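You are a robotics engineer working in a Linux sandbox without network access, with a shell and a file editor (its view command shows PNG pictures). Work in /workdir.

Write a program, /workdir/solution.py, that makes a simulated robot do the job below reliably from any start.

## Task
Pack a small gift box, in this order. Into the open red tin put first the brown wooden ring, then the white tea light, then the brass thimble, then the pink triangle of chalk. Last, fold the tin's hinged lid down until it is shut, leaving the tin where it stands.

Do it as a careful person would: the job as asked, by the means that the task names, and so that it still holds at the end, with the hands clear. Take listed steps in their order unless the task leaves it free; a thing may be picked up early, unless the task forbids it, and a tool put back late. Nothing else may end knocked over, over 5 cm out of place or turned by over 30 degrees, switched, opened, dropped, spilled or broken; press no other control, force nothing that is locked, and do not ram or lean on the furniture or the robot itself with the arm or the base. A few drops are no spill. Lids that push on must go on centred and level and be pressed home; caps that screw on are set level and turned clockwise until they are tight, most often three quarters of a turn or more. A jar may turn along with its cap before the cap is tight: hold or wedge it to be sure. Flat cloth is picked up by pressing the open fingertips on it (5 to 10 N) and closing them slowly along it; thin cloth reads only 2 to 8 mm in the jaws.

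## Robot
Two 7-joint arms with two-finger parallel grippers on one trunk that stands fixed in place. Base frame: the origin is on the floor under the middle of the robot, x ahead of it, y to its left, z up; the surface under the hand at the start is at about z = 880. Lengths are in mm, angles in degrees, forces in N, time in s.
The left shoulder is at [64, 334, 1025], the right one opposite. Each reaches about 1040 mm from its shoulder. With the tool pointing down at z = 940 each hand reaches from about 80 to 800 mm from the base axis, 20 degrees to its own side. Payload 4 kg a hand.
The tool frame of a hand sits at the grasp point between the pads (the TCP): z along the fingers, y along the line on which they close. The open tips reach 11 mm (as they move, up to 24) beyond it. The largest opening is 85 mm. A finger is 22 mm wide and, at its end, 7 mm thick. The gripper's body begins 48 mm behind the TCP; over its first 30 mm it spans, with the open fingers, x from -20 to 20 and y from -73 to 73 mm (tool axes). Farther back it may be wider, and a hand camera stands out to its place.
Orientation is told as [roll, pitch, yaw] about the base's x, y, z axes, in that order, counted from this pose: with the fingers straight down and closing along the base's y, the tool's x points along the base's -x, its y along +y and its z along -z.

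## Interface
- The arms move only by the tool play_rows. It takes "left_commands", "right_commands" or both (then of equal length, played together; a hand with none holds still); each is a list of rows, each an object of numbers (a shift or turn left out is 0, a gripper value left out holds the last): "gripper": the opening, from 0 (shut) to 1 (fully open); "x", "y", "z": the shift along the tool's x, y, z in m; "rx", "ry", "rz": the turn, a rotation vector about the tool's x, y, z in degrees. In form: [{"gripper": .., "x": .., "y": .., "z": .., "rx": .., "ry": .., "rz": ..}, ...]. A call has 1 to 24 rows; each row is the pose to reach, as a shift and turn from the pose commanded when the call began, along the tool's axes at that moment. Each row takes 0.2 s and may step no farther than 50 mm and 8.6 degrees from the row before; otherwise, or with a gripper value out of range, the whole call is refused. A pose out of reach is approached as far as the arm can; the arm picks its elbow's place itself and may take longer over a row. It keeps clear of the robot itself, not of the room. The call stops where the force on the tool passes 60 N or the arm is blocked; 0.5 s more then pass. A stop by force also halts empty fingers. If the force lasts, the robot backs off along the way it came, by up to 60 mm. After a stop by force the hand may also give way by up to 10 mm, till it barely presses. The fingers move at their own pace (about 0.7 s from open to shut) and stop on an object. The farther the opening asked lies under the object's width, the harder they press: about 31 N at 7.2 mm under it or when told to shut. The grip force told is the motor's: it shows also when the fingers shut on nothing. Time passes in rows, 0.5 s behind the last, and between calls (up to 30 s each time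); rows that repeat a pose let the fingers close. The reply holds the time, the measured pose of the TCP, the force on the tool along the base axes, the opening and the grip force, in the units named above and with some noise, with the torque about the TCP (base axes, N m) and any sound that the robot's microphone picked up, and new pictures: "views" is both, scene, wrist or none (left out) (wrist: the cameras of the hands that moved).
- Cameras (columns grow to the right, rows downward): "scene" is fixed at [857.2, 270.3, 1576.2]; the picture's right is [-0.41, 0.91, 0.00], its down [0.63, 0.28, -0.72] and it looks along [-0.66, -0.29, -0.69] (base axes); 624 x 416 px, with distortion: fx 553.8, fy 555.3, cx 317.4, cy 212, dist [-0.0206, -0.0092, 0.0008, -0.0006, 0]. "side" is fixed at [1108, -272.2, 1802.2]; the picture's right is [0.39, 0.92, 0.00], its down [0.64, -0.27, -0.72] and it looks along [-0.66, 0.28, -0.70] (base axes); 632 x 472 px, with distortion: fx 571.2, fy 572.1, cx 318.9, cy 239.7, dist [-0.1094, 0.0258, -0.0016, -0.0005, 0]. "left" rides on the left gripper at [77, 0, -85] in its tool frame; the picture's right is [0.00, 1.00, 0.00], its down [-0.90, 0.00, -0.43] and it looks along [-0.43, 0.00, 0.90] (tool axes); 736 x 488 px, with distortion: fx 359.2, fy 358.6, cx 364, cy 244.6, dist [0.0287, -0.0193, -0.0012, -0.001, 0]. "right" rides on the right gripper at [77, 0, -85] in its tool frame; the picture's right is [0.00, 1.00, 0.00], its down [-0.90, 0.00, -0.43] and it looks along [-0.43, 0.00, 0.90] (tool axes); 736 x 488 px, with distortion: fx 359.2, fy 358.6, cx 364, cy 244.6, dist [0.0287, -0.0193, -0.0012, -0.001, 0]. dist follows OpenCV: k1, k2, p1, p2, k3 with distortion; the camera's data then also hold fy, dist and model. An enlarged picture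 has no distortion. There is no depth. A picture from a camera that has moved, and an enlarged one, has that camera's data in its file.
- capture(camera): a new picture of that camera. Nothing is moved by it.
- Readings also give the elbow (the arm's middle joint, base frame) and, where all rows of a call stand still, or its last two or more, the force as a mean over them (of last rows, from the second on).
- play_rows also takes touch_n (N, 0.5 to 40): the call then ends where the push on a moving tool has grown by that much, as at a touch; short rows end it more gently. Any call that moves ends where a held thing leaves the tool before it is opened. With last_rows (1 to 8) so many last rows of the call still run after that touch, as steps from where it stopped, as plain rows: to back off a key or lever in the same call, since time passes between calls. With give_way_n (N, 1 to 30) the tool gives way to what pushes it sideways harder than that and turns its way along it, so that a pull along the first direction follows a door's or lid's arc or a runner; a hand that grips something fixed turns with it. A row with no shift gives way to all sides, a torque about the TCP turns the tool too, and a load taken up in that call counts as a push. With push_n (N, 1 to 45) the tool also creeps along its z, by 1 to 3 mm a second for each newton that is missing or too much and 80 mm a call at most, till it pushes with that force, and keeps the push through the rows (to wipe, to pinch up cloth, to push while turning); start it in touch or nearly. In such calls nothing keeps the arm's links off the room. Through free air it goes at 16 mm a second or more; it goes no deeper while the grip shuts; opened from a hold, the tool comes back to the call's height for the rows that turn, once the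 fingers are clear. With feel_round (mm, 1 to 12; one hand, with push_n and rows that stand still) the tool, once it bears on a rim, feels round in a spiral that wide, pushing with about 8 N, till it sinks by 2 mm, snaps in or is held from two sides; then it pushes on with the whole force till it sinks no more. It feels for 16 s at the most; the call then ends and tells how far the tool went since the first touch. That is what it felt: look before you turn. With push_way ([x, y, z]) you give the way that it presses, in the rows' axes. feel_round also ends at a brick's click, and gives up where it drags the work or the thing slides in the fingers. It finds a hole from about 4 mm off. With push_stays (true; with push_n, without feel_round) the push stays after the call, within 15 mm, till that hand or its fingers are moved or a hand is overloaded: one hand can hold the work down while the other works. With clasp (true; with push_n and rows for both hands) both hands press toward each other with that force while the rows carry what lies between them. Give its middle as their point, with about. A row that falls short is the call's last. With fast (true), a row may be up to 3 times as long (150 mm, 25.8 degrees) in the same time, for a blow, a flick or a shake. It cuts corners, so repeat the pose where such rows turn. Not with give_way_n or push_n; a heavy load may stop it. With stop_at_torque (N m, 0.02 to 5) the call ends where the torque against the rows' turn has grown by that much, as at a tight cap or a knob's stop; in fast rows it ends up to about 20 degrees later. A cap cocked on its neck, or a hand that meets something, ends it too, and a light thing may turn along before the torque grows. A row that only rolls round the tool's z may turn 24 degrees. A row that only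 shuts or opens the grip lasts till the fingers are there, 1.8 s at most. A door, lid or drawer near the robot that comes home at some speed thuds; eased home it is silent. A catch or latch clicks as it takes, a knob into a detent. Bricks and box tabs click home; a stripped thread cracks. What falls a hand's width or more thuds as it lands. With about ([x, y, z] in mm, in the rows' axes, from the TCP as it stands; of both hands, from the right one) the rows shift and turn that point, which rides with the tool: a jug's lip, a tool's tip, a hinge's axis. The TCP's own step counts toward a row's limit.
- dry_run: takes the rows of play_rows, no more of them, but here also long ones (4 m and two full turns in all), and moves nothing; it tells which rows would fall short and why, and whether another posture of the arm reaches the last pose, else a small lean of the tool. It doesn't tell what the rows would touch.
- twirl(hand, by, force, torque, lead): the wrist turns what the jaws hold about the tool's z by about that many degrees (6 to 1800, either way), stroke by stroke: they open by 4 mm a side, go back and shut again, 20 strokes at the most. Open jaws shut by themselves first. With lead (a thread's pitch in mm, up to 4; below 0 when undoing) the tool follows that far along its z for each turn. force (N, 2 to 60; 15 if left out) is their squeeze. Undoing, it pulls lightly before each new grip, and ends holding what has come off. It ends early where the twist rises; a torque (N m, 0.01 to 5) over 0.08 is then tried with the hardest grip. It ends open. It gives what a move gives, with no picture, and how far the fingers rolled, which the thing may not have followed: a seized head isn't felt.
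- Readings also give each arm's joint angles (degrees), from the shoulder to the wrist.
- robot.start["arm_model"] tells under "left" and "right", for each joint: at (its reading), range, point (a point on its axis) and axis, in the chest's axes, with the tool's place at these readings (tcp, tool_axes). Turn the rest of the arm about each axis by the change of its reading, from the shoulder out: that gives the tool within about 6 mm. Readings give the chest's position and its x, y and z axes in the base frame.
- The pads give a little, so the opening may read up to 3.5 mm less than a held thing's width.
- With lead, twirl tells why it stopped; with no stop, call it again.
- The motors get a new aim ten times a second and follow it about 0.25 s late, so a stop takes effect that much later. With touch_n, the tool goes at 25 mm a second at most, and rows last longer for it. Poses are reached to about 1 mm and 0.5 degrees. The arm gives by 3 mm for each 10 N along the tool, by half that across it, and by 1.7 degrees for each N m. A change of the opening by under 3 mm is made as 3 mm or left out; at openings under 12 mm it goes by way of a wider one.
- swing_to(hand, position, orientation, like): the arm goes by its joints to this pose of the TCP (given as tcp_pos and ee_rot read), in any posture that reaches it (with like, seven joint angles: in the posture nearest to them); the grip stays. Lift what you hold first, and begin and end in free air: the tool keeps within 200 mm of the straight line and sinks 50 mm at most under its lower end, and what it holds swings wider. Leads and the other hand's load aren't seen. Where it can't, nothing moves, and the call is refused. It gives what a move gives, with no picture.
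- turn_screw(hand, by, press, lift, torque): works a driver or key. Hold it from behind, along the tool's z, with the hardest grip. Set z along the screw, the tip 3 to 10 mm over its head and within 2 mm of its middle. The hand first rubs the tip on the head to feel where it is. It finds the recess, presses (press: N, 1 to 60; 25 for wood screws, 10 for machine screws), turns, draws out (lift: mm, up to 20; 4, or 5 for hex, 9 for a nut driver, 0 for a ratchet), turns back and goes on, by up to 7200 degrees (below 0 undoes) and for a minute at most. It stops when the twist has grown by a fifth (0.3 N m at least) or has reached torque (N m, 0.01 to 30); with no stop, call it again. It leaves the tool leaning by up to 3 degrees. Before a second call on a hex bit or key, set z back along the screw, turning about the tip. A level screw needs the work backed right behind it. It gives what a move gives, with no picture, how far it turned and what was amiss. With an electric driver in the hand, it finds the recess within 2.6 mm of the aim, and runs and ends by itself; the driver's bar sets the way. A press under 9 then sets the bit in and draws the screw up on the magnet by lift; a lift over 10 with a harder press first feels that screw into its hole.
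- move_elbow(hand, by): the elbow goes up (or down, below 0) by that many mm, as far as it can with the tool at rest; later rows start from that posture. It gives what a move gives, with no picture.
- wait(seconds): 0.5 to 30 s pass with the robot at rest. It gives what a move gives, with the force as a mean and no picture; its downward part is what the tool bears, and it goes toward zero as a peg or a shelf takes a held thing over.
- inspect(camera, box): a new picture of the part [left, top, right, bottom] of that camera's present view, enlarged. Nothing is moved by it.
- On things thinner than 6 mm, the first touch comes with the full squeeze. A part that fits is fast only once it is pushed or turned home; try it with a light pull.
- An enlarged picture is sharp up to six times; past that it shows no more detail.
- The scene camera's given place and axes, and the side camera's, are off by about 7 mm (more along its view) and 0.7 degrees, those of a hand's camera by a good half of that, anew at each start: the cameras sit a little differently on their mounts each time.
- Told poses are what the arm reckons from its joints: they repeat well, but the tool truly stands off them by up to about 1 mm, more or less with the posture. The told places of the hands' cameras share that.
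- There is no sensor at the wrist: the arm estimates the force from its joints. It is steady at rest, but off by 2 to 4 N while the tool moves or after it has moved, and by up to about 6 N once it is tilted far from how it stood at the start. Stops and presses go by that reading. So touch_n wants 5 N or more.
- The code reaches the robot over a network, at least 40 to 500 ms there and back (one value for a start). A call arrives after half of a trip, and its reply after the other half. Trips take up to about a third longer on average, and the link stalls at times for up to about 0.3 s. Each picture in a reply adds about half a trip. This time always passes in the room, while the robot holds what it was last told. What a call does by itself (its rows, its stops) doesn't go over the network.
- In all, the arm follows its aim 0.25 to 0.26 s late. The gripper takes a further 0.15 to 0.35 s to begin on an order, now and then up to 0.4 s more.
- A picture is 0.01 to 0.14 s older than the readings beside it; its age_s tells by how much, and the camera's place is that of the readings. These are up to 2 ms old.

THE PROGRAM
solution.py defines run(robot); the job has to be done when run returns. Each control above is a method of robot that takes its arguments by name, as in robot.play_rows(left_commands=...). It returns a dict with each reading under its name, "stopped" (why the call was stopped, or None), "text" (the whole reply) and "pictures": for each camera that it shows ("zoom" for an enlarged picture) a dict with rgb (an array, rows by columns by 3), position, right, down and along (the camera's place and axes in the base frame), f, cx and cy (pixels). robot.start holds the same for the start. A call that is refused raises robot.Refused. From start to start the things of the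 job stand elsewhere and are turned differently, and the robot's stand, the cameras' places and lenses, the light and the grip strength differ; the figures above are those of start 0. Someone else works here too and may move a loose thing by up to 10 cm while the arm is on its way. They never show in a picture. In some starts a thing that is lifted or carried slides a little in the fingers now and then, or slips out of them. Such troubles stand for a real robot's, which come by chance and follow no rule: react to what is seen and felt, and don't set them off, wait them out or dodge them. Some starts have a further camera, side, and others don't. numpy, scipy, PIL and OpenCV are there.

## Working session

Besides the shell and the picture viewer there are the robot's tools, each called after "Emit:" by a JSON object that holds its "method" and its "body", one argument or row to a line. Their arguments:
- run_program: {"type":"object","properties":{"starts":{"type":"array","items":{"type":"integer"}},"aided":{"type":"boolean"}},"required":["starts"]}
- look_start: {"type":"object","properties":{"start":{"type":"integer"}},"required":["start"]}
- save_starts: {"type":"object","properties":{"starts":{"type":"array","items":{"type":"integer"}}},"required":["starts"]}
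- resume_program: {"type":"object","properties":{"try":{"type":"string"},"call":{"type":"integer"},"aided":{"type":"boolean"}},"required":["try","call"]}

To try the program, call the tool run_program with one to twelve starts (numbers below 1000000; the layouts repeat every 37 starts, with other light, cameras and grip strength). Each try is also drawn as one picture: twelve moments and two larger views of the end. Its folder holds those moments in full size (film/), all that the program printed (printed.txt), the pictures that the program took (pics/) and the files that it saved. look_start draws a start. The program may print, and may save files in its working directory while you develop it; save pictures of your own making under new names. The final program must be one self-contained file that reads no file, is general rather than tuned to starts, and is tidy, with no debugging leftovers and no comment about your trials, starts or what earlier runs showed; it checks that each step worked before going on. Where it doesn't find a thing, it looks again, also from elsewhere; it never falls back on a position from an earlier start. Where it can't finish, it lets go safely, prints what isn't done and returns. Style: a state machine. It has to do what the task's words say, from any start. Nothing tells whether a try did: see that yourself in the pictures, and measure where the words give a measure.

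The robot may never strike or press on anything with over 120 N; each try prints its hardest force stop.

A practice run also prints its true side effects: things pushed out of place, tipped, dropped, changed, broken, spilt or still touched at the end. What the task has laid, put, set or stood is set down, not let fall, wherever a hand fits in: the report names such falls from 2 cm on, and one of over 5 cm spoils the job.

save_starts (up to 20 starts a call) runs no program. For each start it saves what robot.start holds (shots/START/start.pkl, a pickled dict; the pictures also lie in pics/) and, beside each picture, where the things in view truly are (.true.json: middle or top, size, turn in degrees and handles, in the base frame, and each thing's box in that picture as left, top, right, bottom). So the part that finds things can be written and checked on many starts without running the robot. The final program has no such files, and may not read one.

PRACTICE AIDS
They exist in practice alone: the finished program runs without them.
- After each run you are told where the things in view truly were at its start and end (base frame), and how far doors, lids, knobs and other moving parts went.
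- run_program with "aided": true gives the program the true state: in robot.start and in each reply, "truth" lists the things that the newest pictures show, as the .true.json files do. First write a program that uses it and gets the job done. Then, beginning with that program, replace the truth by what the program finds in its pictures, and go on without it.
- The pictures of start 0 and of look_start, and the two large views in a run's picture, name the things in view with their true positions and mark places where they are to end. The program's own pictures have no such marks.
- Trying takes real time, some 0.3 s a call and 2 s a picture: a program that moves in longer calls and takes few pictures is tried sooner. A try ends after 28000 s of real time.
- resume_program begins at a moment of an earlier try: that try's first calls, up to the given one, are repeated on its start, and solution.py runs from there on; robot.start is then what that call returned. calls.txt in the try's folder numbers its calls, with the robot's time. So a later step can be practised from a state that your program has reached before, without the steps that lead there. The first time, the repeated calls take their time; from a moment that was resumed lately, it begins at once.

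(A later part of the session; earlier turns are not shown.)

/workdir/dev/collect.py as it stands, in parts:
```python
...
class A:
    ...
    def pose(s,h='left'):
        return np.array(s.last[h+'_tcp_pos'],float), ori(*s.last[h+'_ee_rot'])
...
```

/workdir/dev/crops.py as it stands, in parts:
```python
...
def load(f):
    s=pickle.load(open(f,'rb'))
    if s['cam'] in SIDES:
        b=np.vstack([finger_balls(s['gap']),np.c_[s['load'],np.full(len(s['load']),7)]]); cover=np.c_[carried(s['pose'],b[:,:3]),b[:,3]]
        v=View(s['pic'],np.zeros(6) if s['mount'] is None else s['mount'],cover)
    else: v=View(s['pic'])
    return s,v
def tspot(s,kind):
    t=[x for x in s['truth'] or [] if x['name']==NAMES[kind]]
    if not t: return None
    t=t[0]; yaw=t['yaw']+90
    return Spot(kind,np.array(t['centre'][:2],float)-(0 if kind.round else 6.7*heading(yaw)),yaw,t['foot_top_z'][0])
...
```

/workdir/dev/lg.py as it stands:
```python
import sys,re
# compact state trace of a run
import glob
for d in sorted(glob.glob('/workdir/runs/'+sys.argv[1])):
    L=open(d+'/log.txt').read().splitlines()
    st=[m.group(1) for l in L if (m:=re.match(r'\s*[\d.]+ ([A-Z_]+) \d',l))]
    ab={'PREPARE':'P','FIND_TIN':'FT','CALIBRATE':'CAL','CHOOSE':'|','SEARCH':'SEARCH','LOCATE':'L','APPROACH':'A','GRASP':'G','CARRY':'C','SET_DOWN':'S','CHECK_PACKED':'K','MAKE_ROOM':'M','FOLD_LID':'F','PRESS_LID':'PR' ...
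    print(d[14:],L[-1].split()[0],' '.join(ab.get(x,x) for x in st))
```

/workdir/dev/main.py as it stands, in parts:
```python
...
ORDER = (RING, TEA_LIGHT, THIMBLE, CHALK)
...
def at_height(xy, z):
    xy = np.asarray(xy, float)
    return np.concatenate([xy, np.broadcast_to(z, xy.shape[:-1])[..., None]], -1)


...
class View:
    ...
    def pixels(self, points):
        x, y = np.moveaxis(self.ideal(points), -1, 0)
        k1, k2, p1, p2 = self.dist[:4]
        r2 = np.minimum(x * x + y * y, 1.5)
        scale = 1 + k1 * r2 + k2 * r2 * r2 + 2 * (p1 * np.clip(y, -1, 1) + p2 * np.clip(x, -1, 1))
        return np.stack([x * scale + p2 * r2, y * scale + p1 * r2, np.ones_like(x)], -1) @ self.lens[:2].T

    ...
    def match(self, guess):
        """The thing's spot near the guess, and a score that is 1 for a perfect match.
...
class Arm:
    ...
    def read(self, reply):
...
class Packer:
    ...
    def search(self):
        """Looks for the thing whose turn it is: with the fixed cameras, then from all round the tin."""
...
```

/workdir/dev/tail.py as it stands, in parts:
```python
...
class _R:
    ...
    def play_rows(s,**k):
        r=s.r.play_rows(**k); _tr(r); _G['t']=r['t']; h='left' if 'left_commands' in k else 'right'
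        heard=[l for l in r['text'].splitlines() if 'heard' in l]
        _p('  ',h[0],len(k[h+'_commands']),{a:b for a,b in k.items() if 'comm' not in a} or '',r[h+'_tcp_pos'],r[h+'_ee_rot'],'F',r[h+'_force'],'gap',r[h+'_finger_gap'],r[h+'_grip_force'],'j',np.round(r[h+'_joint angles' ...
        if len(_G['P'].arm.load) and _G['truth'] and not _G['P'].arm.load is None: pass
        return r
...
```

```bash
cd /workdir/dev; python lg.py '010_*'; grep -n "GRASP 3" ../runs/010_start20/log.txt | head -2; awk '/ CHOOSE 3/{f=1} f{print; n++} n>48{exit}' ../runs/010_start20/log.txt | cut -c1-220
```

```text
010_start20 547.6 P FT CAL | L A G C S K M | L A G C S K | L A G C S K | L A G RECOVER | L A G RECOVER | L A G RECOVER | L A G RECOVER | L A G RECOVER | L A G RECOVER | L A G RECOVER | L A G RECOVER | L A G RECOVER | L A G RECOVER | L A G RECOVER | L A G RECOVER | L A G RECOVER | L A G RECOVER | L A G RECOVER | L A G RECOVER | L A G RECOVER | L A G RECOVER | L A G RECOVER | L A G RECOVER GIVE_UP end
010_start22 282.6 P FT CAL | L A L A G C S K M | L A G C S K | L A G C RECOVER | L A G C S K | L A G C S K | F PR KL end
010_start25 331.1 P FT CAL | L A G RECOVER PUT_BACK | L A G C C S K M | L A G C S K | L A G C S RECOVER PUT_BACK RECOVER | L A G RECOVER | L A A G RECOVER | L A A G C S K RECOVER | SEARCH | K RECOVER | SEARCH | K RECOVER | SEARCH | K RECOVER | SEARCH | K RECOVER | SEARCH | K RECOVER | SEARCH | K RECOVER | SEARCH | K RECOVER | SEARCH | K RECOVER GIVE_UP end
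010_start32 316.7 P FT CAL | L A G C C S K M | L A G C S K | L A G C S K | L A G C RECOVER | L A G C S K | F PR KL end
010_start6 245.9 P FT CAL | L A L A G C S K M | L A G C S K | L A G C S K | L A G C S K | F PR KL end
010_start9 385.3 P FT CAL | L A G C S K M | L A A A G C S K | L A G C S K | L A L A G C RECOVER | K L SEARCH | L SEARCH | L SEARCH | L SEARCH SEARCH | L SEARCH | L SEARCH | L K L SEARCH GIVE_UP end
184: 159.1 GRASP 3 tin [550.3   3.2  -0.4  92.1]
209: 179.0 GRASP 3 tin [550.3   3.2  -0.4  92.1]
 149.7 CHOOSE 3 tin [550.3   3.2  -0.4  92.1]
 149.7 LOCATE 3 tin [550.3   3.2  -0.4  92.1]
 152.1    l 8  [638.3, 177.3, 1075.9] [-0.1, 0.2, 90.1] F [3.3, -1.1, -1.9] gap 22.9 0.1 j [  6  46 -30  36  21 101  66]  
 152.1    pic 24 left
 152.1      fit [548.    1.4  -0.2  92.1] 0.8
 152.1      see chalk (array([676.7, 138.3]), 32, 880.0) [0.93] (array([675.9, 137.7]), 883.0, 0, 'err', 1.0)
 153.7    l 3  [637.9, 238.4, 1064.1] [-0.2, 9.9, 90.1] F [2.5, 0.6, -1.6] gap 22.9 0.1 j [ -9  43 -35  47  13  92  74]  
 153.7    pic 25 left
 153.7      fit [550.3   3.2  -0.4  92.1] 0.0
 153.7      see chalk (array([676. , 137.6]), 32, 880.0) [0.92] (array([675.9, 137.7]), 883.0, 0, 'err', 0.1)
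 153.7 APPROACH 3 tin [550.3   3.2  -0.4  92.1]
 155.7    l 1  [637.7, 238.2, 1063.4] [-0.1, 9.9, 90.1] F [2.6, 0.4, -1.5] gap 54.8 0.0 j [ -9  43 -35  47  13  92  74]  
 159.1    l 14  [675.6, 131.2, 943.1] [-0.1, -0.4, -178.8] F [0.0, 0.5, -0.2] gap 54.8 0.1 j [ 15  54  -9  41   8  86 -22]  
 159.1    pic 26 left
 159.1      see chalk (array([675.2, 138.3]), 32, 880.0) [0.94] (array([675.9, 137.7]), 883.0, 0, 'err', 0.9)
 159.1      see chalk (array([675.2, 138.3]), 32, 880.0) [0.94] (array([675.9, 137.7]), 883.0, 0, 'err', 0.9)
 159.1 GRASP 3 tin [550.3   3.2  -0.4  92.1]
 161.4    l 8 {'touch_n': 6.0} [676.3, 132.3, 910.8] [-0.1, 0.2, -178.5] F [1.9, 1.6, -1.1] gap 54.8 0.0 j [ 14  54  -9  47   8  80 -23]  
 163.7    l 8 {'touch_n': 6.0} [675.0, 132.0, 900.1] [-0.1, 0.2, -178.5] F [3.2, 1.0, 2.1] gap 54.8 0.0 j [ 14  54  -9  48   8  78 -23] stopped in row 8 (left hand): TOUCH; the commanded pose now lies on the row's line, 
 164.7    l 2  [675.6, 131.3, 904.0] [-0.1, 0.2, -178.5] F [2.6, 0.4, 0.0] gap 54.8 0.0 j [ 15  54  -9  48   8  79 -23]  
 164.7    pic 27 left
 164.7      see chalk (array([674.7, 138.4]), 32, 880.0) [0.96] (array([675.9, 137.7]), 883.0, 0, 'err', 1.4)
 166.7    l 1  [676.1, 132.2, 905.7] [0.1, 0.1, -178.2] F [1.6, 0.7, 2.2] gap 31.5 0.1 j [ 14  54  -9  47   8  79 -23] stopped in row 1 (left hand): the held thing left the tool; the commanded pose is now the measured on
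 167.7    l 1  [676.1, 132.4, 905.6] [0.2, 0.1, -178.2] F [2.5, 0.0, -1.3] gap 54.8 0.1 j [ 14  54  -9  48   7  79 -23]  
 167.7 RECOVER 3 tin [550.3   3.2  -0.4  92.1]
 170.2    l 2  [676.3, 131.8, 918.0] [0.2, 0.1, -178.2] F [1.4, 1.4, -2.5] gap 54.8 0.0 j [ 14  54  -9  46   7  81 -23]  
 170.2 CHOOSE 3 tin [550.3   3.2  -0.4  92.1]
 170.2 LOCATE 3 tin [550.3   3.2  -0.4  92.1]
 172.1    l 6  [668.4, 138.4, 1062.6] [-0.2, 9.9, -179.9] F [3.9, -0.9, -1.4] gap 54.8 0.0 j [ 15  41 -10  45  11  85 -23]  
 172.1    pic 28 left
 172.1      fit [547.7   0.5   0.3  92. ] 0.97
 172.1      see chalk (array([676.4, 138.9]), 30, 880.0) [0.88] (array([-9269.1, 50046.7]), -59997.0, 0, 'err', 50889.2)
 173.8    l 4  [615.8, 108.8, 1066.5] [-14.9, 9.8, 177.2] F [4.4, -1.4, -0.3] gap 54.8 0.1 j [ 28  40  -5  48  21  91 -30]  
 173.8    pic 29 left
 173.8      fit [550.3   3.2  -0.4  92.1] 0.0
 173.8      see chalk (array([676.8, 138.3]), 30, 880.0) [0.85] (array([-9269.1, 50046.7]), -59997.0, 0, 'err', 50889.8)
 173.8 APPROACH 3 tin [550.3   3.2  -0.4  92.1]
 179.0    l 11  [676.3, 132.3, 943.2] [-0.4, 0.0, -179.6] F [1.6, -0.6, -1.7] gap 54.8 0.0 j [ 14  53 -10  42   9  85 -22]  
 179.0    pic 30 left
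 179.0      see chalk (array([675.7, 138.8]), 30, 880.0) [0.87] (array([-9269.1, 50046.7]), -59997.0, 0, 'err', 50889.1)
 179.0      see chalk (array([675.7, 138.8]), 30, 880.0) [0.87] (array([-9269.1, 50046.7]), -59997.0, 0, 'err', 50889.1)
 179.0 GRASP 3 tin [550.3   3.2  -0.4  92.1]
 181.3    l 8 {'touch_n': 6.0} [676.5, 132.5, 911.3] [0.0, -0.2, 179.9] F [1.8, 0.5, -0.8] gap 54.8 0.0 j [ 14  54 -11  46   9  81 -22]  
 183.5    l 8 {'touch_n': 6.0} [675.6, 132.2, 900.2] [0.1, 0.3, 179.9] F [0.8, 1.6, 3.9] gap 55.2 1.1 j [ 14  54 -11  49   9  78 -22]  
 184.5    l 2  [675.8, 132.2, 900.3] [-0.2, -0.2, 179.9] F [1.1, 1.2, -0.9] gap 54.8 0.3 j [ 14  54 -10  47   9  79 -22]  
 184.5    pic 31 left
 184.5      see chalk (array([675.7, 138.2]), 30, 880.0) [0.84] (array([-9269.1, 50046.7]), -59997.0, 0, 'err', 50889.7)
 186.0    l 1  [676.2, 131.9, 903.5] [0.0, 0.1, 179.9] F [2.0, 0.5, 2.5] gap 31.5 0.0 j [ 14  54 -11  48   9  79 -22]  
 187.6    l 1  [676.1, 132.1, 903.5] [0.0, -0.2, 179.9] F [1.8, 0.7, -2.2] gap 54.8 0.0 j [ 14  54 -10  47   9  79 -22]  
```

```bash
cd /workdir/dev; cat > gr.py <<'E'
import sys,re,glob
for d in sorted(glob.glob('/workdir/runs/'+sys.argv[1])):
    L=open(d+'/log.txt').read().splitlines(); out=[]; st=None; n=0
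    for l in L:
        m=re.match(r'\s*[\d.]+ ([A-Z_]+) (\d)',l)
        if m: st,k=m.groups(); continue
        m=re.match(r'\s*[\d.]+    [lr] 1  .*gap ([\d.]+) ([\d.]+)',l)
        if m and st=='GRASP' and (float(m.group(2))>3 or 'left the tool' in l): out.append(f'{"RLTC"[int(k)]} {m.group(1)}/{m.group(2)}')
        if m and st=='MAKE_ROOM' and float(m.group(1))<1: out.append(f'shut {m.group(2)}')
    print(d[14:],', '.join(out))
E
python gr.py '0[01][09]_*'; python - <<'E'
import pickle,sys
sys.path.insert(0,'/workdir/dev')
import cv2,numpy as np
ims=[]
for f in ('s027_grasp_left','s028_locate_left','s031_grasp_left'):
    s=pickle.load(open(f'/workdir/runs/010_start20/{f}.pkl','rb')); ims.append(s['pic']['rgb'][100:440,180:560])
cv2.imwrite('/workdir/dev/m1.png',np.hstack(ims)[:,:,::-1])
E
grep -n "left the tool" ../runs/010_start20/calls.txt | head -3; sed -n 1,5p ../runs/010_start20/calls.txt | cut -c1-300
```

```text
009_start0 R 47.6/30.4, shut 24.4, L 37.2/20.6, T 16.1/20.5, C 38.5/24.0
009_start1 R 47.3/37.5, shut 26.9, L 36.7/22.2, T 16.1/19.0, C 38.9/26.1
009_start14 R 47.7/22.0, shut 12.7, L 36.3/19.9, T 15.9/18.5, C 40.0/22.6
009_start3 R 47.2/22.3, shut 17.9, shut 17.4, L 37.6/20.7, T 17.2/22.1, C 38.4/21.5
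010_start20 R 47.2/40.1, shut 30.2, L 37.2/39.4, T 16.0/28.5, C 31.5/0.1
010_start22 R 47.9/40.2, shut 33.9, L 36.3/24.1, T 15.8/24.1, T 15.8/24.5, C 38.9/32.9
010_start25 R 47.7/20.1, R 47.7/19.4, shut 16.3, shut 16.6, L 37.7/19.7, T 15.9/19.9, T 10.7/0.5, T 21.1/20.0
010_start32 R 47.3/33.7, shut 35.4, shut 35.6, L 37.2/33.8, T 16.0/25.7, C 38.8/30.1, C 38.8/30.0
010_start6 R 47.1/31.7, shut 25.9, L 37.5/28.4, T 16.1/21.4, C 38.9/25.8
010_start9 R 46.8/41.4, shut 32.1, shut 32.1, L 37.2/39.5, T 16.1/37.2, C 40.0/41.4
1 3.0 s play_rows
2 4.5 s play_rows
3 4.6 s capture
4 7.3 s play_rows
5 7.4 s capture
```

View /workdir/dev/m1.png

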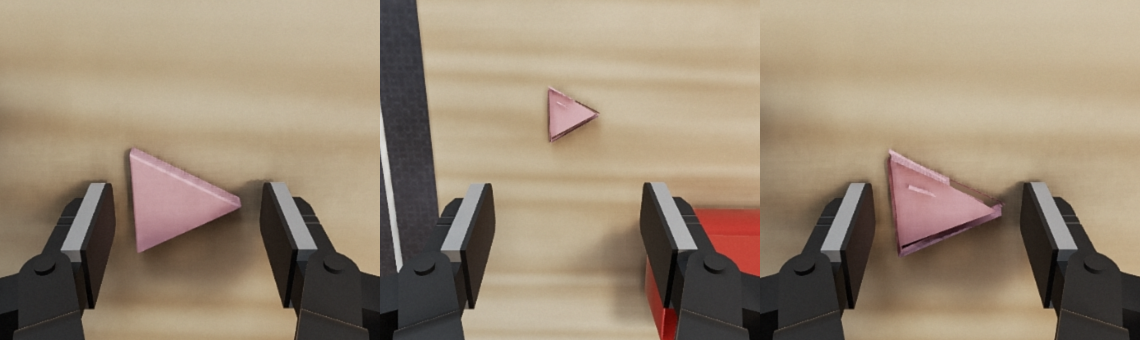

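```bash
cd /workdir/dev; cat > ctx.py <<'E'
import sys,re
# ctx.py run pattern before after
L=open(f'/workdir/runs/{sys.argv[1]}/log.txt').read().splitlines(); pat=sys.argv[2]; b,a=int(sys.argv[3]),int(sys.argv[4]); mx=int(sys.argv[5]) if len(sys.argv)>5 else 9
def short(l):
    l=re.sub(r' j \[.*?\]','',l); l=l.replace('array','').replace("{'touch_n': ","t{"); l=re.sub(r'; the commanded pose.*?(\[|$)',r' \1',l); l=re.sub(r' +',' ',l); return l[:200]
last=-1;n=0
for i,l in enumerate(L):
    if re.search(pat,l):
        n+=1
        if n>mx: break
        lo=max(i-b,last+1)
        if lo>last+1: print('...')
        for x in L[lo:i+a+1]: print(short(x))
        last=max(last,i+a)
E
for s in 22 32 9; do echo == $s; python ctx.py 010_start$s RECOVER 7 8 1; done; echo == 25;  python ctx.py 010_start25 RECOVER 8 3 3
```

```text
== 22
...
 149.0 l 2 [333.1, 205.4, 909.9] [0.1, -20.3, 130.0] F [-1.7, -0.1, -0.1] gap 33.7 0.1 
 149.0 pic 24 left
 149.0 see thimble (([326.3, 213.7]), 0, 880.0) [0.58] (([328., 212.]), 890.0, 0, 'err', 2.4)
 151.3 l 1 [333.0, 205.6, 909.7] [0.1, -20.3, 130.0] F [-1.7, -0.1, -0.1] gap 15.8 24.1 
 152.8 l 4 [332.5, 206.3, 941.0] [0.1, -20.4, 130.1] F [0.5, 1.9, -1.3] gap 15.8 24.3 
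 152.8 CARRY 2 tin [449.1 1.6 0. 92.4]
 154.6 l 22 [366.3, 160.4, 941.4] [2.8, -20.0, 96.2] F [-0.7, 2.2, -1.6] gap 9.2 0.1 stopped in row 5 (left hand): the held thing left the tool 
 154.6 RECOVER 2 tin [449.1 1.6 0. 92.4]
 154.6 CHOOSE 2 tin [449.1 1.6 0. 92.4]
 154.6 LOCATE 2 tin [449.1 1.6 0. 92.4]
 159.2 l 7 [363.9, 190.8, 1074.7] [-0.2, 0.1, 90.1] F [0.1, -1.5, -1.1] gap 9.2 0.0 
 159.2 pic 25 left
 159.2 fit [449.1 1.6 0. 92.4] 0.0
 159.2 see thimble None [0.45] (([344., 178.]), 890.0, 0, 'err', 22.1)
 159.2 see thimble (([343.1, 179.2]), 0, 880.0) [0.72] (([344., 178.]), 890.0, 0, 'err', 1.5)
 159.2 see chalk (([513.1, 130.9]), 56, 880.0) [0.93] (([512.7, 130.4]), 883.0, 0, 'err', 0.6)
== 32
...
 221.9 pic 28 left
 221.9 see chalk (([603.2, 120.7]), 64, 880.0) [0.96] (([603.7, 121.5]), 883.0, 0, 'err', 0.9)
 224.1 l 1 [607.4, 115.9, 901.8] [0.0, 0.2, -145.5] F [-0.7, 0.1, 2.4] gap 38.8 30.1 
 226.4 l 4 [606.7, 115.7, 931.1] [0.2, -0.3, -145.5] F [-0.2, 0.3, -0.6] gap 38.4 25.8 
 226.4 CARRY 3 tin [492.4 -0. -1. 91.9]
 232.0 l 22 [491.6, 154.4, 972.4] [-4.9, -0.3, 120.0] F [0.7, -0.5, 0.2] gap 38.4 24.7 
 234.0 l 22 [476.0, 140.9, 930.5] [-6.6, -0.4, 94.6] F [0.4, -0.1, -0.5] gap 31.3 0.0 stopped in row 6 (left hand): the held thing left the tool 
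 234.0 RECOVER 3 tin [492.4 -0. -1. 91.9]
 234.0 CHOOSE 3 tin [492.4 -0. -1. 91.9]
 234.0 LOCATE 3 tin [492.4 -0. -1. 91.9]
 237.9 l 5 [484.7, 164.1, 1075.1] [-0.3, 0.1, 89.6] F [0.3, 0.0, -0.3] gap 31.3 0.1 
 237.9 pic 29 left
 237.9 fit [499.6 -0.4 -0.1 92.1] 0.88
 237.9 see chalk None [0.0] (([461.6, 180.2]), 883.0, 0, 'err', 44.9)
 237.9 see chalk (([461.1, 179.9]), 17, 880.0) [0.9] (([461.6, 180.2]), 883.0, 0, 'err', 0.5)
 240.7 l 5 [460.5, 207.8, 1075.0] [0.2, 0.0, 60.1] F [0.2, -1.2, 0.4] gap 31.3 0.0 
== 9
...
 230.1 l 2 [429.5, 55.9, 903.3] [0.0, 0.0, -98.2] F [0.1, 0.8, 1.4] gap 55.6 0.0 
 230.1 pic 32 left
 230.1 see chalk (([423.2, 56. ]), 112, 880.0) [0.94] (([424.4, 56.9]), 883.0, 0, 'err', 1.4)
 232.1 l 1 [429.4, 55.8, 903.4] [-0.1, 0.0, -98.2] F [0.2, 0.8, 1.4] gap 40.0 41.4 
 233.5 l 4 [430.1, 56.0, 933.9] [0.0, 0.0, -98.7] F [0.1, 0.3, 2.0] gap 40.0 42.0 
 233.5 CARRY 3 tin [500.1 -44.9 0.2 92.1]
 238.1 l 22 [451.3, 7.8, 975.9] [-1.1, 15.2, 161.4] F [-0.1, 0.5, 1.0] gap 28.9 0.1 stopped in row 20 (left hand): the held thing left the tool 
 238.1 RECOVER 3 tin [500.1 -44.9 0.2 92.1]
 238.1 CHOOSE 3 tin [500.1 -44.9 0.2 92.1]
 238.1 CHECK_PACKED 3 tin [500.1 -44.9 0.2 92.1]
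 241.1 l 3 [434.9, -29.5, 1013.1] [-0.1, 10.1, 164.9] F [0.8, 0.4, 1.4] gap 31.7 0.1 
 241.1 pic 33 left
 241.1 fit [499.9 -46.2 -0. 90.1] 0.96
 241.1 see ring (([483.6, -10.5]), 0, 884.0) [0.84] (([484., -11.]), 889.0, 0, 'err', 0.6)
 241.1 see light (([518.6, -68. ]), 121, 884.0) [1.0] (([518., -68.]), 891.0, 0, 'err', 0.6)
 241.1 see thimble (([527.5, -17.6]), 90, 884.0) [0.66] (([527., -19.]), 894.0, 0, 'err', 1.5)
== 25
...
 25.3 l 1 [334.4, 17.3, 943.7] [0.1, 0.0, 120.0] F [-0.9, -0.2, -2.2] gap 63.3 0.2 
 27.5 l 8 t{6.0} [335.1, 18.1, 909.5] [0.1, -0.1, 120.0] F [-1.7, 0.1, 1.2] gap 63.3 0.1 
 30.0 l 8 t{6.0} [335.2, 17.3, 897.7] [0.0, -0.1, 120.0] F [1.0, -0.4, 1.3] gap 63.6 0.1 stopped in row 8 (left hand): TOUCH 
 31.0 l 2 [335.1, 17.7, 903.4] [0.1, 0.0, 120.0] F [0.2, -0.4, -2.1] gap 63.3 0.1 
 31.0 pic 7 left
 31.0 see ring (([334.8, 17.4]), 0, 880.0) [0.8] (([335., 17.]), 885.0, 0, 'err', 0.5)
 33.2 l 1 [335.2, 17.6, 903.4] [0.1, 0.0, 120.0] F [0.1, -0.4, -2.0] gap 47.7 20.1 
 34.6 l 4 [334.4, 18.0, 934.2] [0.1, -0.1, 120.0] F [-0.9, -0.5, -0.6] gap 47.7 0.2 
 34.6 RECOVER 0 tin [554.5 -47.1 1.5 91.8]
 34.6 PUT_BACK 0 tin [554.5 -47.1 1.5 91.8]
 37.0 l 1 [334.7, 16.8, 943.3] [-0.3, 0.6, 120.0] F [-0.7, 0.7, 1.6] gap 47.4 19.2 
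 39.1 l 7 t{6.0} [335.2, 18.0, 915.6] [0.1, -0.1, 120.0] F [-0.7, -0.8, -0.2] gap 47.4 19.7 
...
 175.4 l 22 [554.2, -13.4, 972.5] [11.3, -19.6, 7.5] F [0.7, -0.9, 0.1] gap 15.2 20.0 
 176.8 l 4 [570.1, -26.7, 982.8] [12.9, -19.7, -3.1] F [1.9, -2.3, 0.2] gap 15.2 20.0 
 176.8 pic 26 left
 176.8 fit [549.8 -51.9 1.3 88.3] 0.97
 176.8 SET_DOWN 2 tin [550.8 -48.9 1. 92.5]
 180.3 l 13 t{6.0} [569.3, -27.4, 928.5] [12.9, -19.7, -3.6] F [0.7, -1.9, 1.1] gap 14.8 20.0 
 182.4 l 10 t{6.0} [569.6, -27.3, 921.8] [12.8, -19.4, -3.5] F [1.4, -1.8, 0.4] gap 14.4 20.0 stopped in row 8 (left hand): TOUCH 
 183.8 l 6 t{6.0} [569.5, -27.3, 921.8] [12.8, -19.4, -3.5] F [0.5, -2.0, -0.6] gap 14.4 19.9 stopped in row 4 (left hand): TOUCH 
 183.8 RECOVER 2 tin [550.8 -48.9 1. 92.5]
 189.0 l 15 [569.3, -26.7, 1069.5] [12.8, -19.4, -3.1] F [0.3, -1.7, 0.0] gap 14.4 20.1 
 189.0 PUT_BACK 2 tin [550.8 -48.9 1. 92.5]
 191.9 l 22 [501.9, 26.9, 977.4] [8.4, -19.7, 41.6] F [0.8, -2.1, -0.6] gap 10.0 0.1 stopped in row 12 (left hand): the held thing left the tool 
 191.9 RECOVER 2 tin [550.8 -48.9 1. 92.5]
 191.9 CHOOSE 2 tin [550.8 -48.9 1. 92.5]
 191.9 LOCATE 2 tin [550.8 -48.9 1. 92.5]
 195.4 l 6 [520.4, 51.6, 1076.1] [-0.1, 0.1, 44.9] F [-0.7, -0.3, -1.5] gap 10.0 0.2 
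```

```bash
cd /workdir; awk '$2>160 && $2<168' runs/010_start20/calls.txt; cat > solution.py <<'E'
def run(robot):
    for g in (44, 38.5, 44, 37.5, 44, 36.5, 44, 35.5, 44, 34.5, 44, 33.5, 44, 32, 44, 28, 44, 20, 0):
        r = robot.play_rows(left_commands=[{'gripper': g / 85}])
        w = robot.wait(seconds=0.5)
        if g < 44: print(g, r['left_finger_gap'], r['left_grip_force'], w['left_finger_gap'], w['left_grip_force'], r['left_force'], r['left_tcp_pos'][2], r['stopped'], [l for l in r['text'].splitlines() if 'heard' in l])
E
cd dev; python - <<'E'
import pickle,cv2,numpy as np
ims=[]
for f in ('010_start9/s033_check_packed_left','010_start9/s034_locate_left'):
    s=pickle.load(open(f'/workdir/runs/{f}.pkl','rb')); ims.append(s['pic']['rgb'])
cv2.imwrite('/workdir/dev/m1.png',np.hstack(ims)[:,:,::-1])
E
```

```text
94 161.4 s play_rows
95 163.7 s play_rows
96 164.7 s play_rows
97 164.8 s capture
98 166.7 s play_rows
99 167.7 s play_rows
```

View /workdir/dev/m1.png

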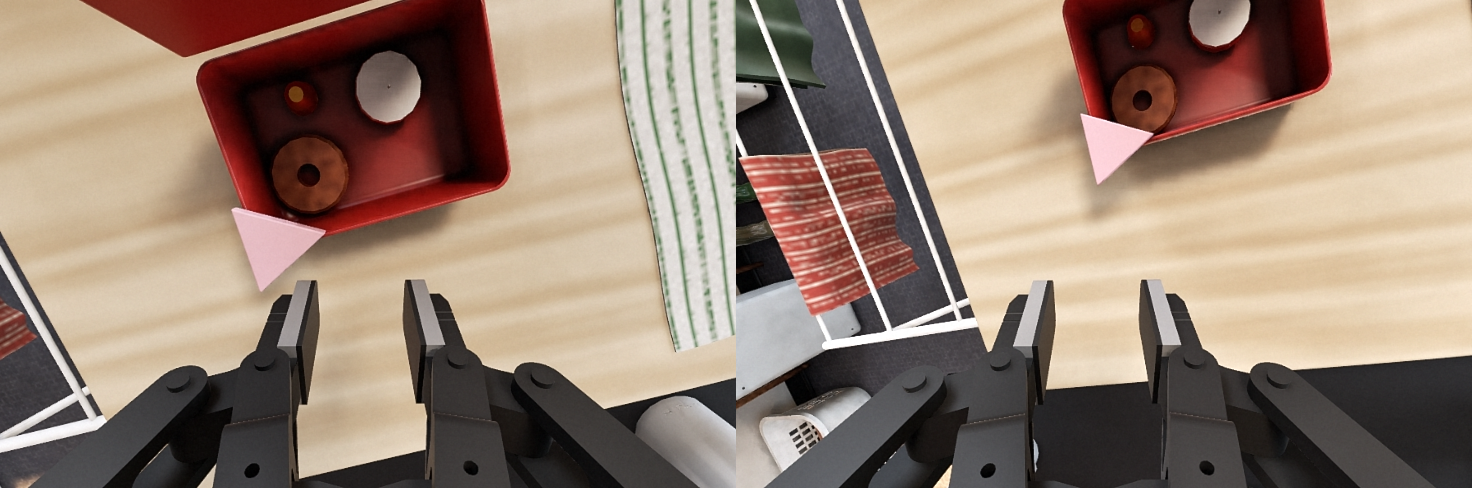

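Emit:
{"method": "resume_program", "body": {
  "try": "010_start20",
  "call": 97,
  "aided": true
}}

```text
start 20: the program ran to its end; ended at 208 s after 38 calls; force stops 0; side effects: tailors chalk broken; bit~0/3 is still touched; picture: runs/011_start20/film.png
truly, at the start (base frame, mm): cedar ring middle [346.0, -109.0, 885.0], turned 164.0 degrees; red hinged tin top [550.0, 0.0, 884.0], turned -90.0 degrees; tea light middle [340.0, 88.0, 887.0], turned 4.0 degrees; thimble middle [356.0, 38.0, 890.0], turned -83.0 degrees; tailors chalk middle [676.0, 131.0, 883.0], turned -179.0 degrees; red hinged tin lid middle [601.0, 0.0, 988.0], turned to 92.0 degrees (shut 0.0, open 105.0); red hinged tin middle [550.0, 0.0, 910.0], turned -90.0 degrees; striped tea towel middle [550.0, -310.0, 881.0], its own corners [[770.0, -446.0, 881.0], [741.0, -146.0, 881.0], [339.0, -180.0, 881.0], [368.0, -480.0, 881.0]], 100% lying open
truly, at the end (base frame, mm): cedar ring middle [535.0, 41.0, 889.0], turned 61.0 degrees; red hinged tin top [550.0, 2.0, 884.0], turned -91.0 degrees; tea light middle [566.0, -17.0, 891.0], turned -117.0 degrees; thimble middle [579.0, 29.0, 894.0], turned 175.0 degrees; tailors chalk middle [-9269.0, 50040.0, -59997.0], turned -179.0 degrees; red hinged tin lid middle [601.0, 2.0, 988.0], turned to 92.0 degrees (shut 0.0, open 105.0); red hinged tin middle [550.0, 2.0, 910.0], turned -91.0 degrees; ironing press plug middle [355.0, -560.0, 928.0], turned 90.0 degrees
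truly, parts that move: red hinged tin lid turns from 0 (shut) to 105 (open) degrees: 92 at the start, 92 to 92 on the way, 92 at the end
38.5 38.9 0.0 38.9 0.1 [0.7, 0.2, 0.0] 905.4 stopped in row 1 (left hand): the held thing left the tool; the commanded pose is now the measured one ['heard: crash']
37.5 38.0 0.1 38.0 0.0 [0.7, 0.2, 0.0] 905.7 None []
36.5 36.8 0.1 36.8 0.0 [0.7, 0.2, -0.1] 905.7 None []
35.5 35.9 0.1 35.9 0.0 [0.7, 0.2, 0.0] 905.7 None []
34.5 34.9 0.1 34.9 0.1 [0.6, 0.2, 0.0] 905.7 None []
33.5 34.0 0.0 34.0 0.0 [0.7, 0.2, 0.0] 905.7 None []
32 31.9 0.1 31.9 0.1 [0.7, 0.2, 0.0] 905.7 None []
28 27.9 0.1 27.9 0.1 [0.5, 0.4, 0.2] 905.8 None []
20 19.9 0.7 19.9 0.2 [0.3, 1.2, 1.6] 906.4 None []
0 0.0 33.9 0.0 34.1 [0.5, -0.1, 2.6] 906.2 None []
```

```bash
cd /workdir; cat > solution.py <<'E'
import pickle
def run(robot):
    for g in (49, 46, 43, 40, 44, 39.5, 44, 39, 44, 38.5, 44, 38, 44, 37):
        r = robot.play_rows(left_commands=[{'gripper': g / 85}], views='wrist' if g in (43,40) else 'none')
        print(g, r['left_finger_gap'], r['left_grip_force'], r['left_force'], r['left_tcp_pos'], r['stopped'], [l for l in r['text'].splitlines() if 'heard' in l])
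        if 'crash' in r['text']: break
E
```

```text
(no output)
```

Emit:
{"method": "resume_program", "body": {
  "try": "010_start20",
  "call": 97
}}

```text
start 20: the program ran to its end; ended at 177 s after 10 calls; force stops 0; side effects: tailors chalk broken; picture: runs/012_start20/film.png
truly, at the start (base frame, mm): cedar ring middle [346.0, -109.0, 885.0], turned 164.0 degrees; red hinged tin top [550.0, 0.0, 884.0], turned -90.0 degrees; tea light middle [340.0, 88.0, 887.0], turned 4.0 degrees; thimble middle [356.0, 38.0, 890.0], turned -83.0 degrees; tailors chalk middle [676.0, 131.0, 883.0], turned -179.0 degrees; red hinged tin lid middle [601.0, 0.0, 988.0], turned to 92.0 degrees (shut 0.0, open 105.0); red hinged tin middle [550.0, 0.0, 910.0], turned -90.0 degrees; striped tea towel middle [550.0, -310.0, 881.0], its own corners [[770.0, -446.0, 881.0], [741.0, -146.0, 881.0], [339.0, -180.0, 881.0], [368.0, -480.0, 881.0]], 100% lying open
truly, at the end (base frame, mm): cedar ring middle [535.0, 41.0, 889.0], turned 61.0 degrees; red hinged tin top [550.0, 2.0, 884.0], turned -91.0 degrees; tea light middle [566.0, -17.0, 891.0], turned -117.0 degrees; tailors chalk middle [-9269.0, 50040.0, -59996.0], turned -179.0 degrees; red hinged tin lid middle [601.0, 2.0, 988.0], turned to 92.0 degrees (shut 0.0, open 105.0); red hinged tin middle [550.0, 2.0, 910.0], turned -91.0 degrees; ironing press plug middle [355.0, -560.0, 928.0], turned 90.0 degrees
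truly, parts that move: red hinged tin lid turns from 0 (shut) to 105 (open) degrees: 92 at the start, 92 to 92 on the way, 92 at the end
49 48.7 0.1 [1.2, -0.5, -0.7] [675.6, 131.5, 903.9] None []
46 45.6 0.0 [1.3, -0.5, -0.7] [675.6, 131.5, 903.9] None []
43 42.8 0.1 [1.3, -0.5, -0.8] [675.6, 131.5, 903.9] None []
40 39.9 0.2 [1.2, -0.5, -0.8] [675.6, 131.5, 903.9] None []
44 44.1 0.1 [1.3, -0.5, -0.8] [675.6, 131.5, 903.9] None []
39.5 39.9 0.5 [1.3, -0.5, -0.7] [675.6, 131.5, 903.9] None []
44 44.1 0.0 [1.3, -0.5, -0.8] [675.6, 131.5, 903.9] None []
39 39.9 2.8 [1.3, -0.5, -0.8] [675.6, 131.5, 903.9] None []
44 44.7 0.1 [1.3, -0.5, -0.7] [675.6, 131.5, 903.9] None []
38.5 38.9 0.1 [1.0, -2.0, -1.4] [675.3, 131.6, 905.5] stopped in row 1 (left hand): the held thing left the tool; the commanded pose is now the measured one ['heard: crash']
```

```bash
cd /workdir; cat > solution.py <<'E'
def run(robot):
    def p(g, **k):
        r = robot.play_rows(left_commands=[dict(gripper=g / 85, **k)])
        print(g, k, r['left_finger_gap'], r['left_grip_force'], r['left_force'], r['left_tcp_pos'], r['stopped'], [l for l in r['text'].splitlines() if 'heard' in l])
        return 'crash' in r['text']
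    p(55, z=-0.003)
    p(44)
    for g in (38, 35, 32, 25):
        if p(g): return
    p(55); p(55, z=0.002); p(44)
    for g in (38, 35, 32, 25):
        if p(g): return
    p(55); p(55, z=0.002); p(44)
    for g in (38, 35, 32, 25):
        if p(g): return
E
```

```text
(no output)
```

Emit:
{"method": "resume_program", "body": {
  "try": "010_start20",
  "call": 97
}}

```text
start 20: the program ran to its end; ended at 178 s after 12 calls; force stops 0; side effects: tailors chalk broken; picture: runs/013_start20/film.png
truly, at the start (base frame, mm): cedar ring middle [346.0, -109.0, 885.0], turned 164.0 degrees; red hinged tin top [550.0, 0.0, 884.0], turned -90.0 degrees; tea light middle [340.0, 88.0, 887.0], turned 4.0 degrees; thimble middle [356.0, 38.0, 890.0], turned -83.0 degrees; tailors chalk middle [676.0, 131.0, 883.0], turned -179.0 degrees; red hinged tin lid middle [601.0, 0.0, 988.0], turned to 92.0 degrees (shut 0.0, open 105.0); red hinged tin middle [550.0, 0.0, 910.0], turned -90.0 degrees; striped tea towel middle [550.0, -310.0, 881.0], its own corners [[770.0, -446.0, 881.0], [741.0, -146.0, 881.0], [339.0, -180.0, 881.0], [368.0, -480.0, 881.0]], 100% lying open
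truly, at the end (base frame, mm): cedar ring middle [535.0, 41.0, 889.0], turned 61.0 degrees; red hinged tin top [550.0, 2.0, 884.0], turned -91.0 degrees; tea light middle [566.0, -17.0, 891.0], turned -117.0 degrees; tailors chalk middle [-9269.0, 50040.0, -59996.0], turned -179.0 degrees; red hinged tin lid middle [601.0, 2.0, 988.0], turned to 92.0 degrees (shut 0.0, open 105.0); red hinged tin middle [550.0, 2.0, 910.0], turned -91.0 degrees; ironing press plug middle [355.0, -560.0, 928.0], turned 90.0 degrees
truly, parts that move: red hinged tin lid turns from 0 (shut) to 105 (open) degrees: 92 at the start, 92 to 92 on the way, 92 at the end
55 {'z': -0.003} 54.8 0.0 [2.7, -0.3, -1.3] [675.8, 131.5, 906.6] None []
44 {} 43.7 0.1 [2.7, 1.0, -1.5] [675.8, 131.6, 906.5] None []
38 {} 39.9 19.3 [2.6, 1.0, -1.1] [675.8, 131.6, 906.9] None []
35 {} 39.9 24.6 [2.7, 1.0, -1.5] [675.8, 131.6, 906.9] None []
32 {} 39.9 39.7 [2.8, 1.1, -1.4] [675.9, 131.7, 907.0] None []
25 {} 39.9 39.5 [2.8, 0.9, -1.3] [675.9, 131.6, 907.0] None []
55 {} 55.2 0.0 [2.7, 0.8, -1.6] [675.9, 131.7, 906.9] None []
55 {'z': 0.002} 55.2 0.1 [2.1, 0.2, -1.7] [675.8, 131.5, 904.2] None []
44 {} 44.3 0.0 [2.5, 0.6, -2.8] [675.7, 131.6, 904.6] None []
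38 {} 39.9 20.0 [2.5, 0.7, -2.8] [675.7, 131.6, 904.7] None []
35 {} 39.9 24.8 [2.5, 0.7, -2.8] [675.7, 131.6, 905.0] None []
32 {} 28.8 0.1 [0.4, 0.1, 1.7] [675.6, 131.2, 905.8] stopped in row 1 (left hand): the held thing left the tool; the commanded pose is now the measured one ['heard: crash']
```

```bash
cd /workdir; cat > solution.py <<'E'
def run(robot):
    def p(g, show=True, **k):
        r = robot.play_rows(left_commands=[dict(gripper=g / 85, **k)])
        if show: print(f"{g}:{r['left_finger_gap']}/{r['left_grip_force']} z{r['left_tcp_pos'][2]} F{r['left_force'][2]}", 'CRASH' if 'crash' in r['text'] else '', end=' | ')
        return 'crash' in r['text']
    p(55, False, z=-0.004)
    for i in range(6):
        p(55, False, z=0.001)
        for w, g in ((44, 38.5), (44, 38), (43, 38.5), (55, 38), (44, 37), (44, 36)):
            p(w, False)
            if p(g): return
        print()
E
```

```text
(no output)
```

Emit:
{"method": "resume_program", "body": {
  "try": "010_start20",
  "call": 97
}}

```text
start 20: the program ran to its end; ended at 190 s after 21 calls; force stops 0; side effects: tailors chalk broken; picture: runs/014_start20/film.png
truly, at the start (base frame, mm): cedar ring middle [346.0, -109.0, 885.0], turned 164.0 degrees; red hinged tin top [550.0, 0.0, 884.0], turned -90.0 degrees; tea light middle [340.0, 88.0, 887.0], turned 4.0 degrees; thimble middle [356.0, 38.0, 890.0], turned -83.0 degrees; tailors chalk middle [676.0, 131.0, 883.0], turned -179.0 degrees; red hinged tin lid middle [601.0, 0.0, 988.0], turned to 92.0 degrees (shut 0.0, open 105.0); red hinged tin middle [550.0, 0.0, 910.0], turned -90.0 degrees; striped tea towel middle [550.0, -310.0, 881.0], its own corners [[770.0, -446.0, 881.0], [741.0, -146.0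, 881.0], [339.0, -180.0, 881.0], [368.0, -480.0, 881.0]], 100% lying open
truly, at the end (base frame, mm): cedar ring middle [535.0, 41.0, 889.0], turned 61.0 degrees; red hinged tin top [550.0, 2.0, 884.0], turned -91.0 degrees; tea light middle [566.0, -17.0, 891.0], turned -117.0 degrees; tailors chalk middle [-9269.0, 50040.0, -59997.0], turned -177.0 degrees; red hinged tin lid middle [601.0, 2.0, 988.0], turned to 92.0 degrees (shut 0.0, open 105.0); red hinged tin middle [550.0, 2.0, 910.0], turned -91.0 degrees; ironing press plug middle [355.0, -560.0, 928.0], turned 90.0 degrees
truly, parts that move: red hinged tin lid turns from 0 (shut) to 105 (open) degrees: 92 at the start, 92 to 92 on the way, 92 at the end
38.5:38.9/0.1 z908.9 F1.9  | 38:38.0/0.5 z909.3 F1.7  | 38.5:38.9/0.5 z909.4 F1.7  | 38:38.0/0.4 z909.4 F1.3  | 37:37.6/1.0 z909.0 F2.8  | 36:36.3/0.4 z909.4 F-1.1  | 
38.5:40.3/19.8 z905.9 F0.6  | 38:40.3/20.4 z906.1 F0.6  | 38.5:29.2/0.0 z906.5 F0.3 CRASH |
```

```bash
cd /workdir; cat > solution.py <<'E'
def run(robot):
    def p(g, show=True, **k):
        r = robot.play_rows(left_commands=[dict(gripper=g / 85, **k)])
        if show: print(f"{g}:{r['left_finger_gap']}/{r['left_grip_force']}", 'CRASH' if 'crash' in r['text'] else '', end=' | ')
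        return r
    for dz in (0, -0.001, -0.001, 0.0015):
        r = p(55, False, z=dz)
        print('z', r['left_tcp_pos'][2], end=': ')
        for w, g in ((55, 36.5), (44, 36.5), (55, 37), (44, 37), (55, 36), (44, 36), (55, 37.5), (44, 37.5), (55, 35), (44, 35)):
            p(w, False)
            if 'crash' in p(g)['text']: return
        print()
E
```

```text
(no output)
```

Emit:
{"method": "resume_program", "body": {
  "try": "010_start20",
  "call": 97
}}

```text
start 20: the program ran to its end; ended at 271 s after 84 calls; force stops 0; side effects: tailors chalk is still touched; picture: runs/015_start20/film.png
truly, at the start (base frame, mm): cedar ring middle [346.0, -109.0, 885.0], turned 164.0 degrees; red hinged tin top [550.0, 0.0, 884.0], turned -90.0 degrees; tea light middle [340.0, 88.0, 887.0], turned 4.0 degrees; thimble middle [356.0, 38.0, 890.0], turned -83.0 degrees; tailors chalk middle [676.0, 131.0, 883.0], turned -179.0 degrees; red hinged tin lid middle [601.0, 0.0, 988.0], turned to 92.0 degrees (shut 0.0, open 105.0); red hinged tin middle [550.0, 0.0, 910.0], turned -90.0 degrees; striped tea towel middle [550.0, -310.0, 881.0], its own corners [[770.0, -446.0, 881.0], [741.0, -146.0, 881.0], [339.0, -180.0, 881.0], [368.0, -480.0, 881.0]], 100% lying open
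truly, at the end (base frame, mm): cedar ring middle [535.0, 41.0, 889.0], turned 61.0 degrees; red hinged tin top [550.0, 2.0, 884.0], turned -91.0 degrees; tea light middle [566.0, -17.0, 891.0], turned -117.0 degrees; tailors chalk middle [675.0, 131.0, 884.0], turned -178.0 degrees; red hinged tin lid middle [601.0, 2.0, 988.0], turned to 92.0 degrees (shut 0.0, open 105.0); red hinged tin middle [550.0, 2.0, 910.0], turned -91.0 degrees; ironing press plug middle [355.0, -560.0, 928.0], turned 90.0 degrees
truly, parts that move: red hinged tin lid turns from 0 (shut) to 105 (open) degrees: 92 at the start, 92 to 92 on the way, 92 at the end
z 904.1: 36.5:39.9/20.6  | 36.5:39.9/20.4  | 37:39.9/20.2  | 37:39.9/20.2  | 36:39.9/19.5  | 36:39.9/20.7  | 37.5:39.9/20.6  | 37.5:39.9/20.0  | 35:39.9/24.5  | 35:39.9/23.9  | 
z 905.5: 36.5:39.9/18.5  | 36.5:39.9/19.6  | 37:39.9/20.3  | 37:39.9/20.2  | 36:39.9/19.7  | 36:39.9/20.0  | 37.5:39.9/20.1  | 37.5:39.9/20.0  | 35:39.9/24.0  | 35:39.9/24.7  | 
z 906.1: 36.5:39.9/20.4  | 36.5:39.9/20.8  | 37:39.9/20.5  | 37:39.9/19.8  | 36:39.9/20.2  | 36:39.9/20.1  | 37.5:39.9/20.1  | 37.5:39.9/19.6  | 35:39.9/24.0  | 35:39.9/24.3  | 
z 904.5: 36.5:39.9/20.0  | 36.5:39.9/20.4  | 37:39.9/20.0  | 37:39.9/20.7  | 36:39.9/20.2  | 36:39.9/20.0  | 37.5:39.9/19.9  | 37.5:39.9/20.6  | 35:39.9/24.4  | 35:39.9/23.8  |
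```

```bash
cd /workdir/dev; awk '$1>191 && $1<275' ../runs/010_start25/log.txt | grep -E "see thimble|GRASP|gap (1|2)[0-9]\.[0-9] [1-9]|SET_DOWN|CHECK" | sed 's/array//g' | cut -c1-170 | head -40; cat > crop.py <<'E'
import sys,pickle,cv2,numpy as np,glob
from crops import *
# crop.py kindindex size files...
k=ORDER[int(sys.argv[1])]; R=int(sys.argv[2]); ims=[]
for pat in sys.argv[3:]:
  for f in sorted(glob.glob('/workdir/runs/'+pat)):
    s,v=load(f); sp=tspot(s,k)
    if sp is None: continue
    c=at_height(sp.xy,sp.base+8); p=v.pixels(c); r=int(v.f*R/np.linalg.norm(c-v.eye))
    im=cv2.getRectSubPix(s['pic']['rgb'],(2*r,2*r),tuple(map(float,p))); im=cv2.resize(im,(220,220),interpolation=cv2.INTER_CUBIC)
    cv2.putText(im,f.split('/')[-2][-7:]+' '+f.split('/')[-1][:9],(2,12),0,0.42,(255,255,0),1); ims.append(im)
while len(ims)%6: ims.append(np.zeros_like(ims[0]))
cv2.imwrite('m1.png',np.vstack([np.hstack(ims[i:i+6]) for i in range(0,len(ims),6)])[:,:,::-1])
E
python crop.py 2 30 '010_start25/s02[7-9]*' '010_start25/s03*' '010_start25/s04[0-6]*left*'
```

```text
 195.4      see thimble None [0.03] (([466.,  50.]), 888.0, 98, 'err', 41.4)
 195.4      see thimble (([465.7,  49.7]), 0, 880.0) [0.55] (([466.,  50.]), 888.0, 98, 'err', 0.4)
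 196.9      see thimble (([464.3,  47.9]), 0, 880.0) [0.6] (([466.,  50.]), 888.0, 98, 'err', 2.7)
 201.3      see thimble None [0.42] (([466.,  50.]), 888.0, 98, 'err', 2.7)
 201.3      see thimble None [0.42] (([466.,  50.]), 888.0, 98, 'err', 12.5)
 201.3      see thimble (([468.3,  45.4]), 0, 880.0) [0.42] (([466.,  50.]), 888.0, 98, 'err', 5.1)
 201.3 GRASP 2 tin [550.8 -48.9   1.   92.5]
 208.2      see thimble (([468.1,  43.2]), 0, 880.0) [0.45] (([466.,  50.]), 888.0, 98, 'err', 7.2)
 217.9      see thimble (([475.2,  53.9]), 0, 880.0) [0.56] (([474.,  54.]), 888.0, 98, 'err', 1.2)
 219.6      see thimble (([474.2,  54.8]), 0, 880.0) [0.56] (([474.,  54.]), 888.0, 98, 'err', 0.8)
 222.4      see thimble None [0.4] (([474.,  54.]), 888.0, 98, 'err', 0.8)
 222.4      see thimble None [0.4] (([474.,  54.]), 888.0, 98, 'err', 7.8)
 222.4      see thimble (([477.5,  51.3]), 0, 880.0) [0.4] (([474.,  54.]), 888.0, 98, 'err', 4.4)
 223.8      see thimble None [0.4] (([474.,  54.]), 888.0, 98, 'err', 4.4)
 223.8      see thimble None [0.41] (([474.,  54.]), 888.0, 98, 'err', 8.7)
 223.8      see thimble (([477.3,  53. ]), 0, 880.0) [0.4] (([474.,  54.]), 888.0, 98, 'err', 3.4)
 223.8 GRASP 2 tin [550.8 -48.9   1.   92.5]
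 230.7      see thimble None [0.34] (([474.,  54.]), 888.0, 98, 'err', 3.4)
 235.9      see thimble (([475.4,  52.7]), 0, 880.0) [0.62] (([474.,  54.]), 888.0, 98, 'err', 1.9)
 238.6      see thimble (([474.6,  53. ]), 0, 880.0) [0.56] (([474.,  54.]), 888.0, 98, 'err', 1.2)
 241.3      see thimble None [0.4] (([474.,  54.]), 888.0, 98, 'err', 1.2)
 241.3      see thimble None [0.4] (([474.,  54.]), 888.0, 98, 'err', 7.8)
 241.3      see thimble (([477.7,  51.2]), 0, 880.0) [0.4] (([474.,  54.]), 888.0, 98, 'err', 4.6)
 242.7      see thimble None [0.4] (([474.,  54.]), 888.0, 98, 'err', 4.6)
 242.7      see thimble None [0.41] (([474.,  54.]), 888.0, 98, 'err', 8.7)
 242.7      see thimble (([477.4,  53.3]), 0, 880.0) [0.4] (([474.,  54.]), 888.0, 98, 'err', 3.4)
 242.7 GRASP 2 tin [550.8 -48.9   1.   92.5]
 249.6      see thimble (([477.6,  51.7]), 0, 880.0) [0.36] (([474.,  54.]), 888.0, 98, 'err', 4.3)
 250.9    l 1  [470.5, 50.4, 910.8] [0.0, -20.0, 20.4] F [-0.3, -1.1, 1.7] gap 21.1 20.0 j [ 28  31 -26 100  42  53  84]  
 252.3    l 4  [469.4, 50.8, 940.4] [-0.1, -20.1, 19.9] F [1.2, -1.3, -0.2] gap 21.1 20.2 j [ 26  28 -28  98  39  56  88]  
 256.2    l 15  [569.1, -26.9, 982.5] [12.9, -19.7, -3.4] F [-0.1, -2.1, 0.6] gap 21.1 19.7 j [ 33  44 -29  62  44  79 118]  
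 256.2 SET_DOWN 2 tin [550.8 -48.9   1.   92.5]
 259.6    l 13 {'touch_n': 6.0} [569.5, -26.8, 928.3] [12.9, -19.4, -3.3] F [0.8, -1.6, 1.1] gap 21.1 19.5 j [ 33  47 -28  67  45  73 114]  
 262.3    l 10 {'touch_n': 6.0} [569.9, -27.1, 916.4] [12.8, -19.3, -3.2] F [1.2, -2.8, 2.2] gap 21.1 20.4 j [ 33  48 -28  68  46  71 113] stopped in row 10 (left hand): 
 266.2 CHECK_PACKED 2 tin [550.8 -48.9   1.   92.5]
 271.1      see thimble None [0.13] (([581., -23.]), 892.0, 98, 'err', 3.2)
 271.1      see thimble None [0.13] (([581., -23.]), 892.0, 98, 'err', 7.6)
 272.3      see thimble None [0.13] (([581., -23.]), 892.0, 98, 'err', 3.2)
 272.3      see thimble None [0.13] (([581., -23.]), 892.0, 98, 'err', 8.5)
 274.3      see thimble None [0.14] (([581., -23.]), 892.0, 98, 'err', 3.2)
```

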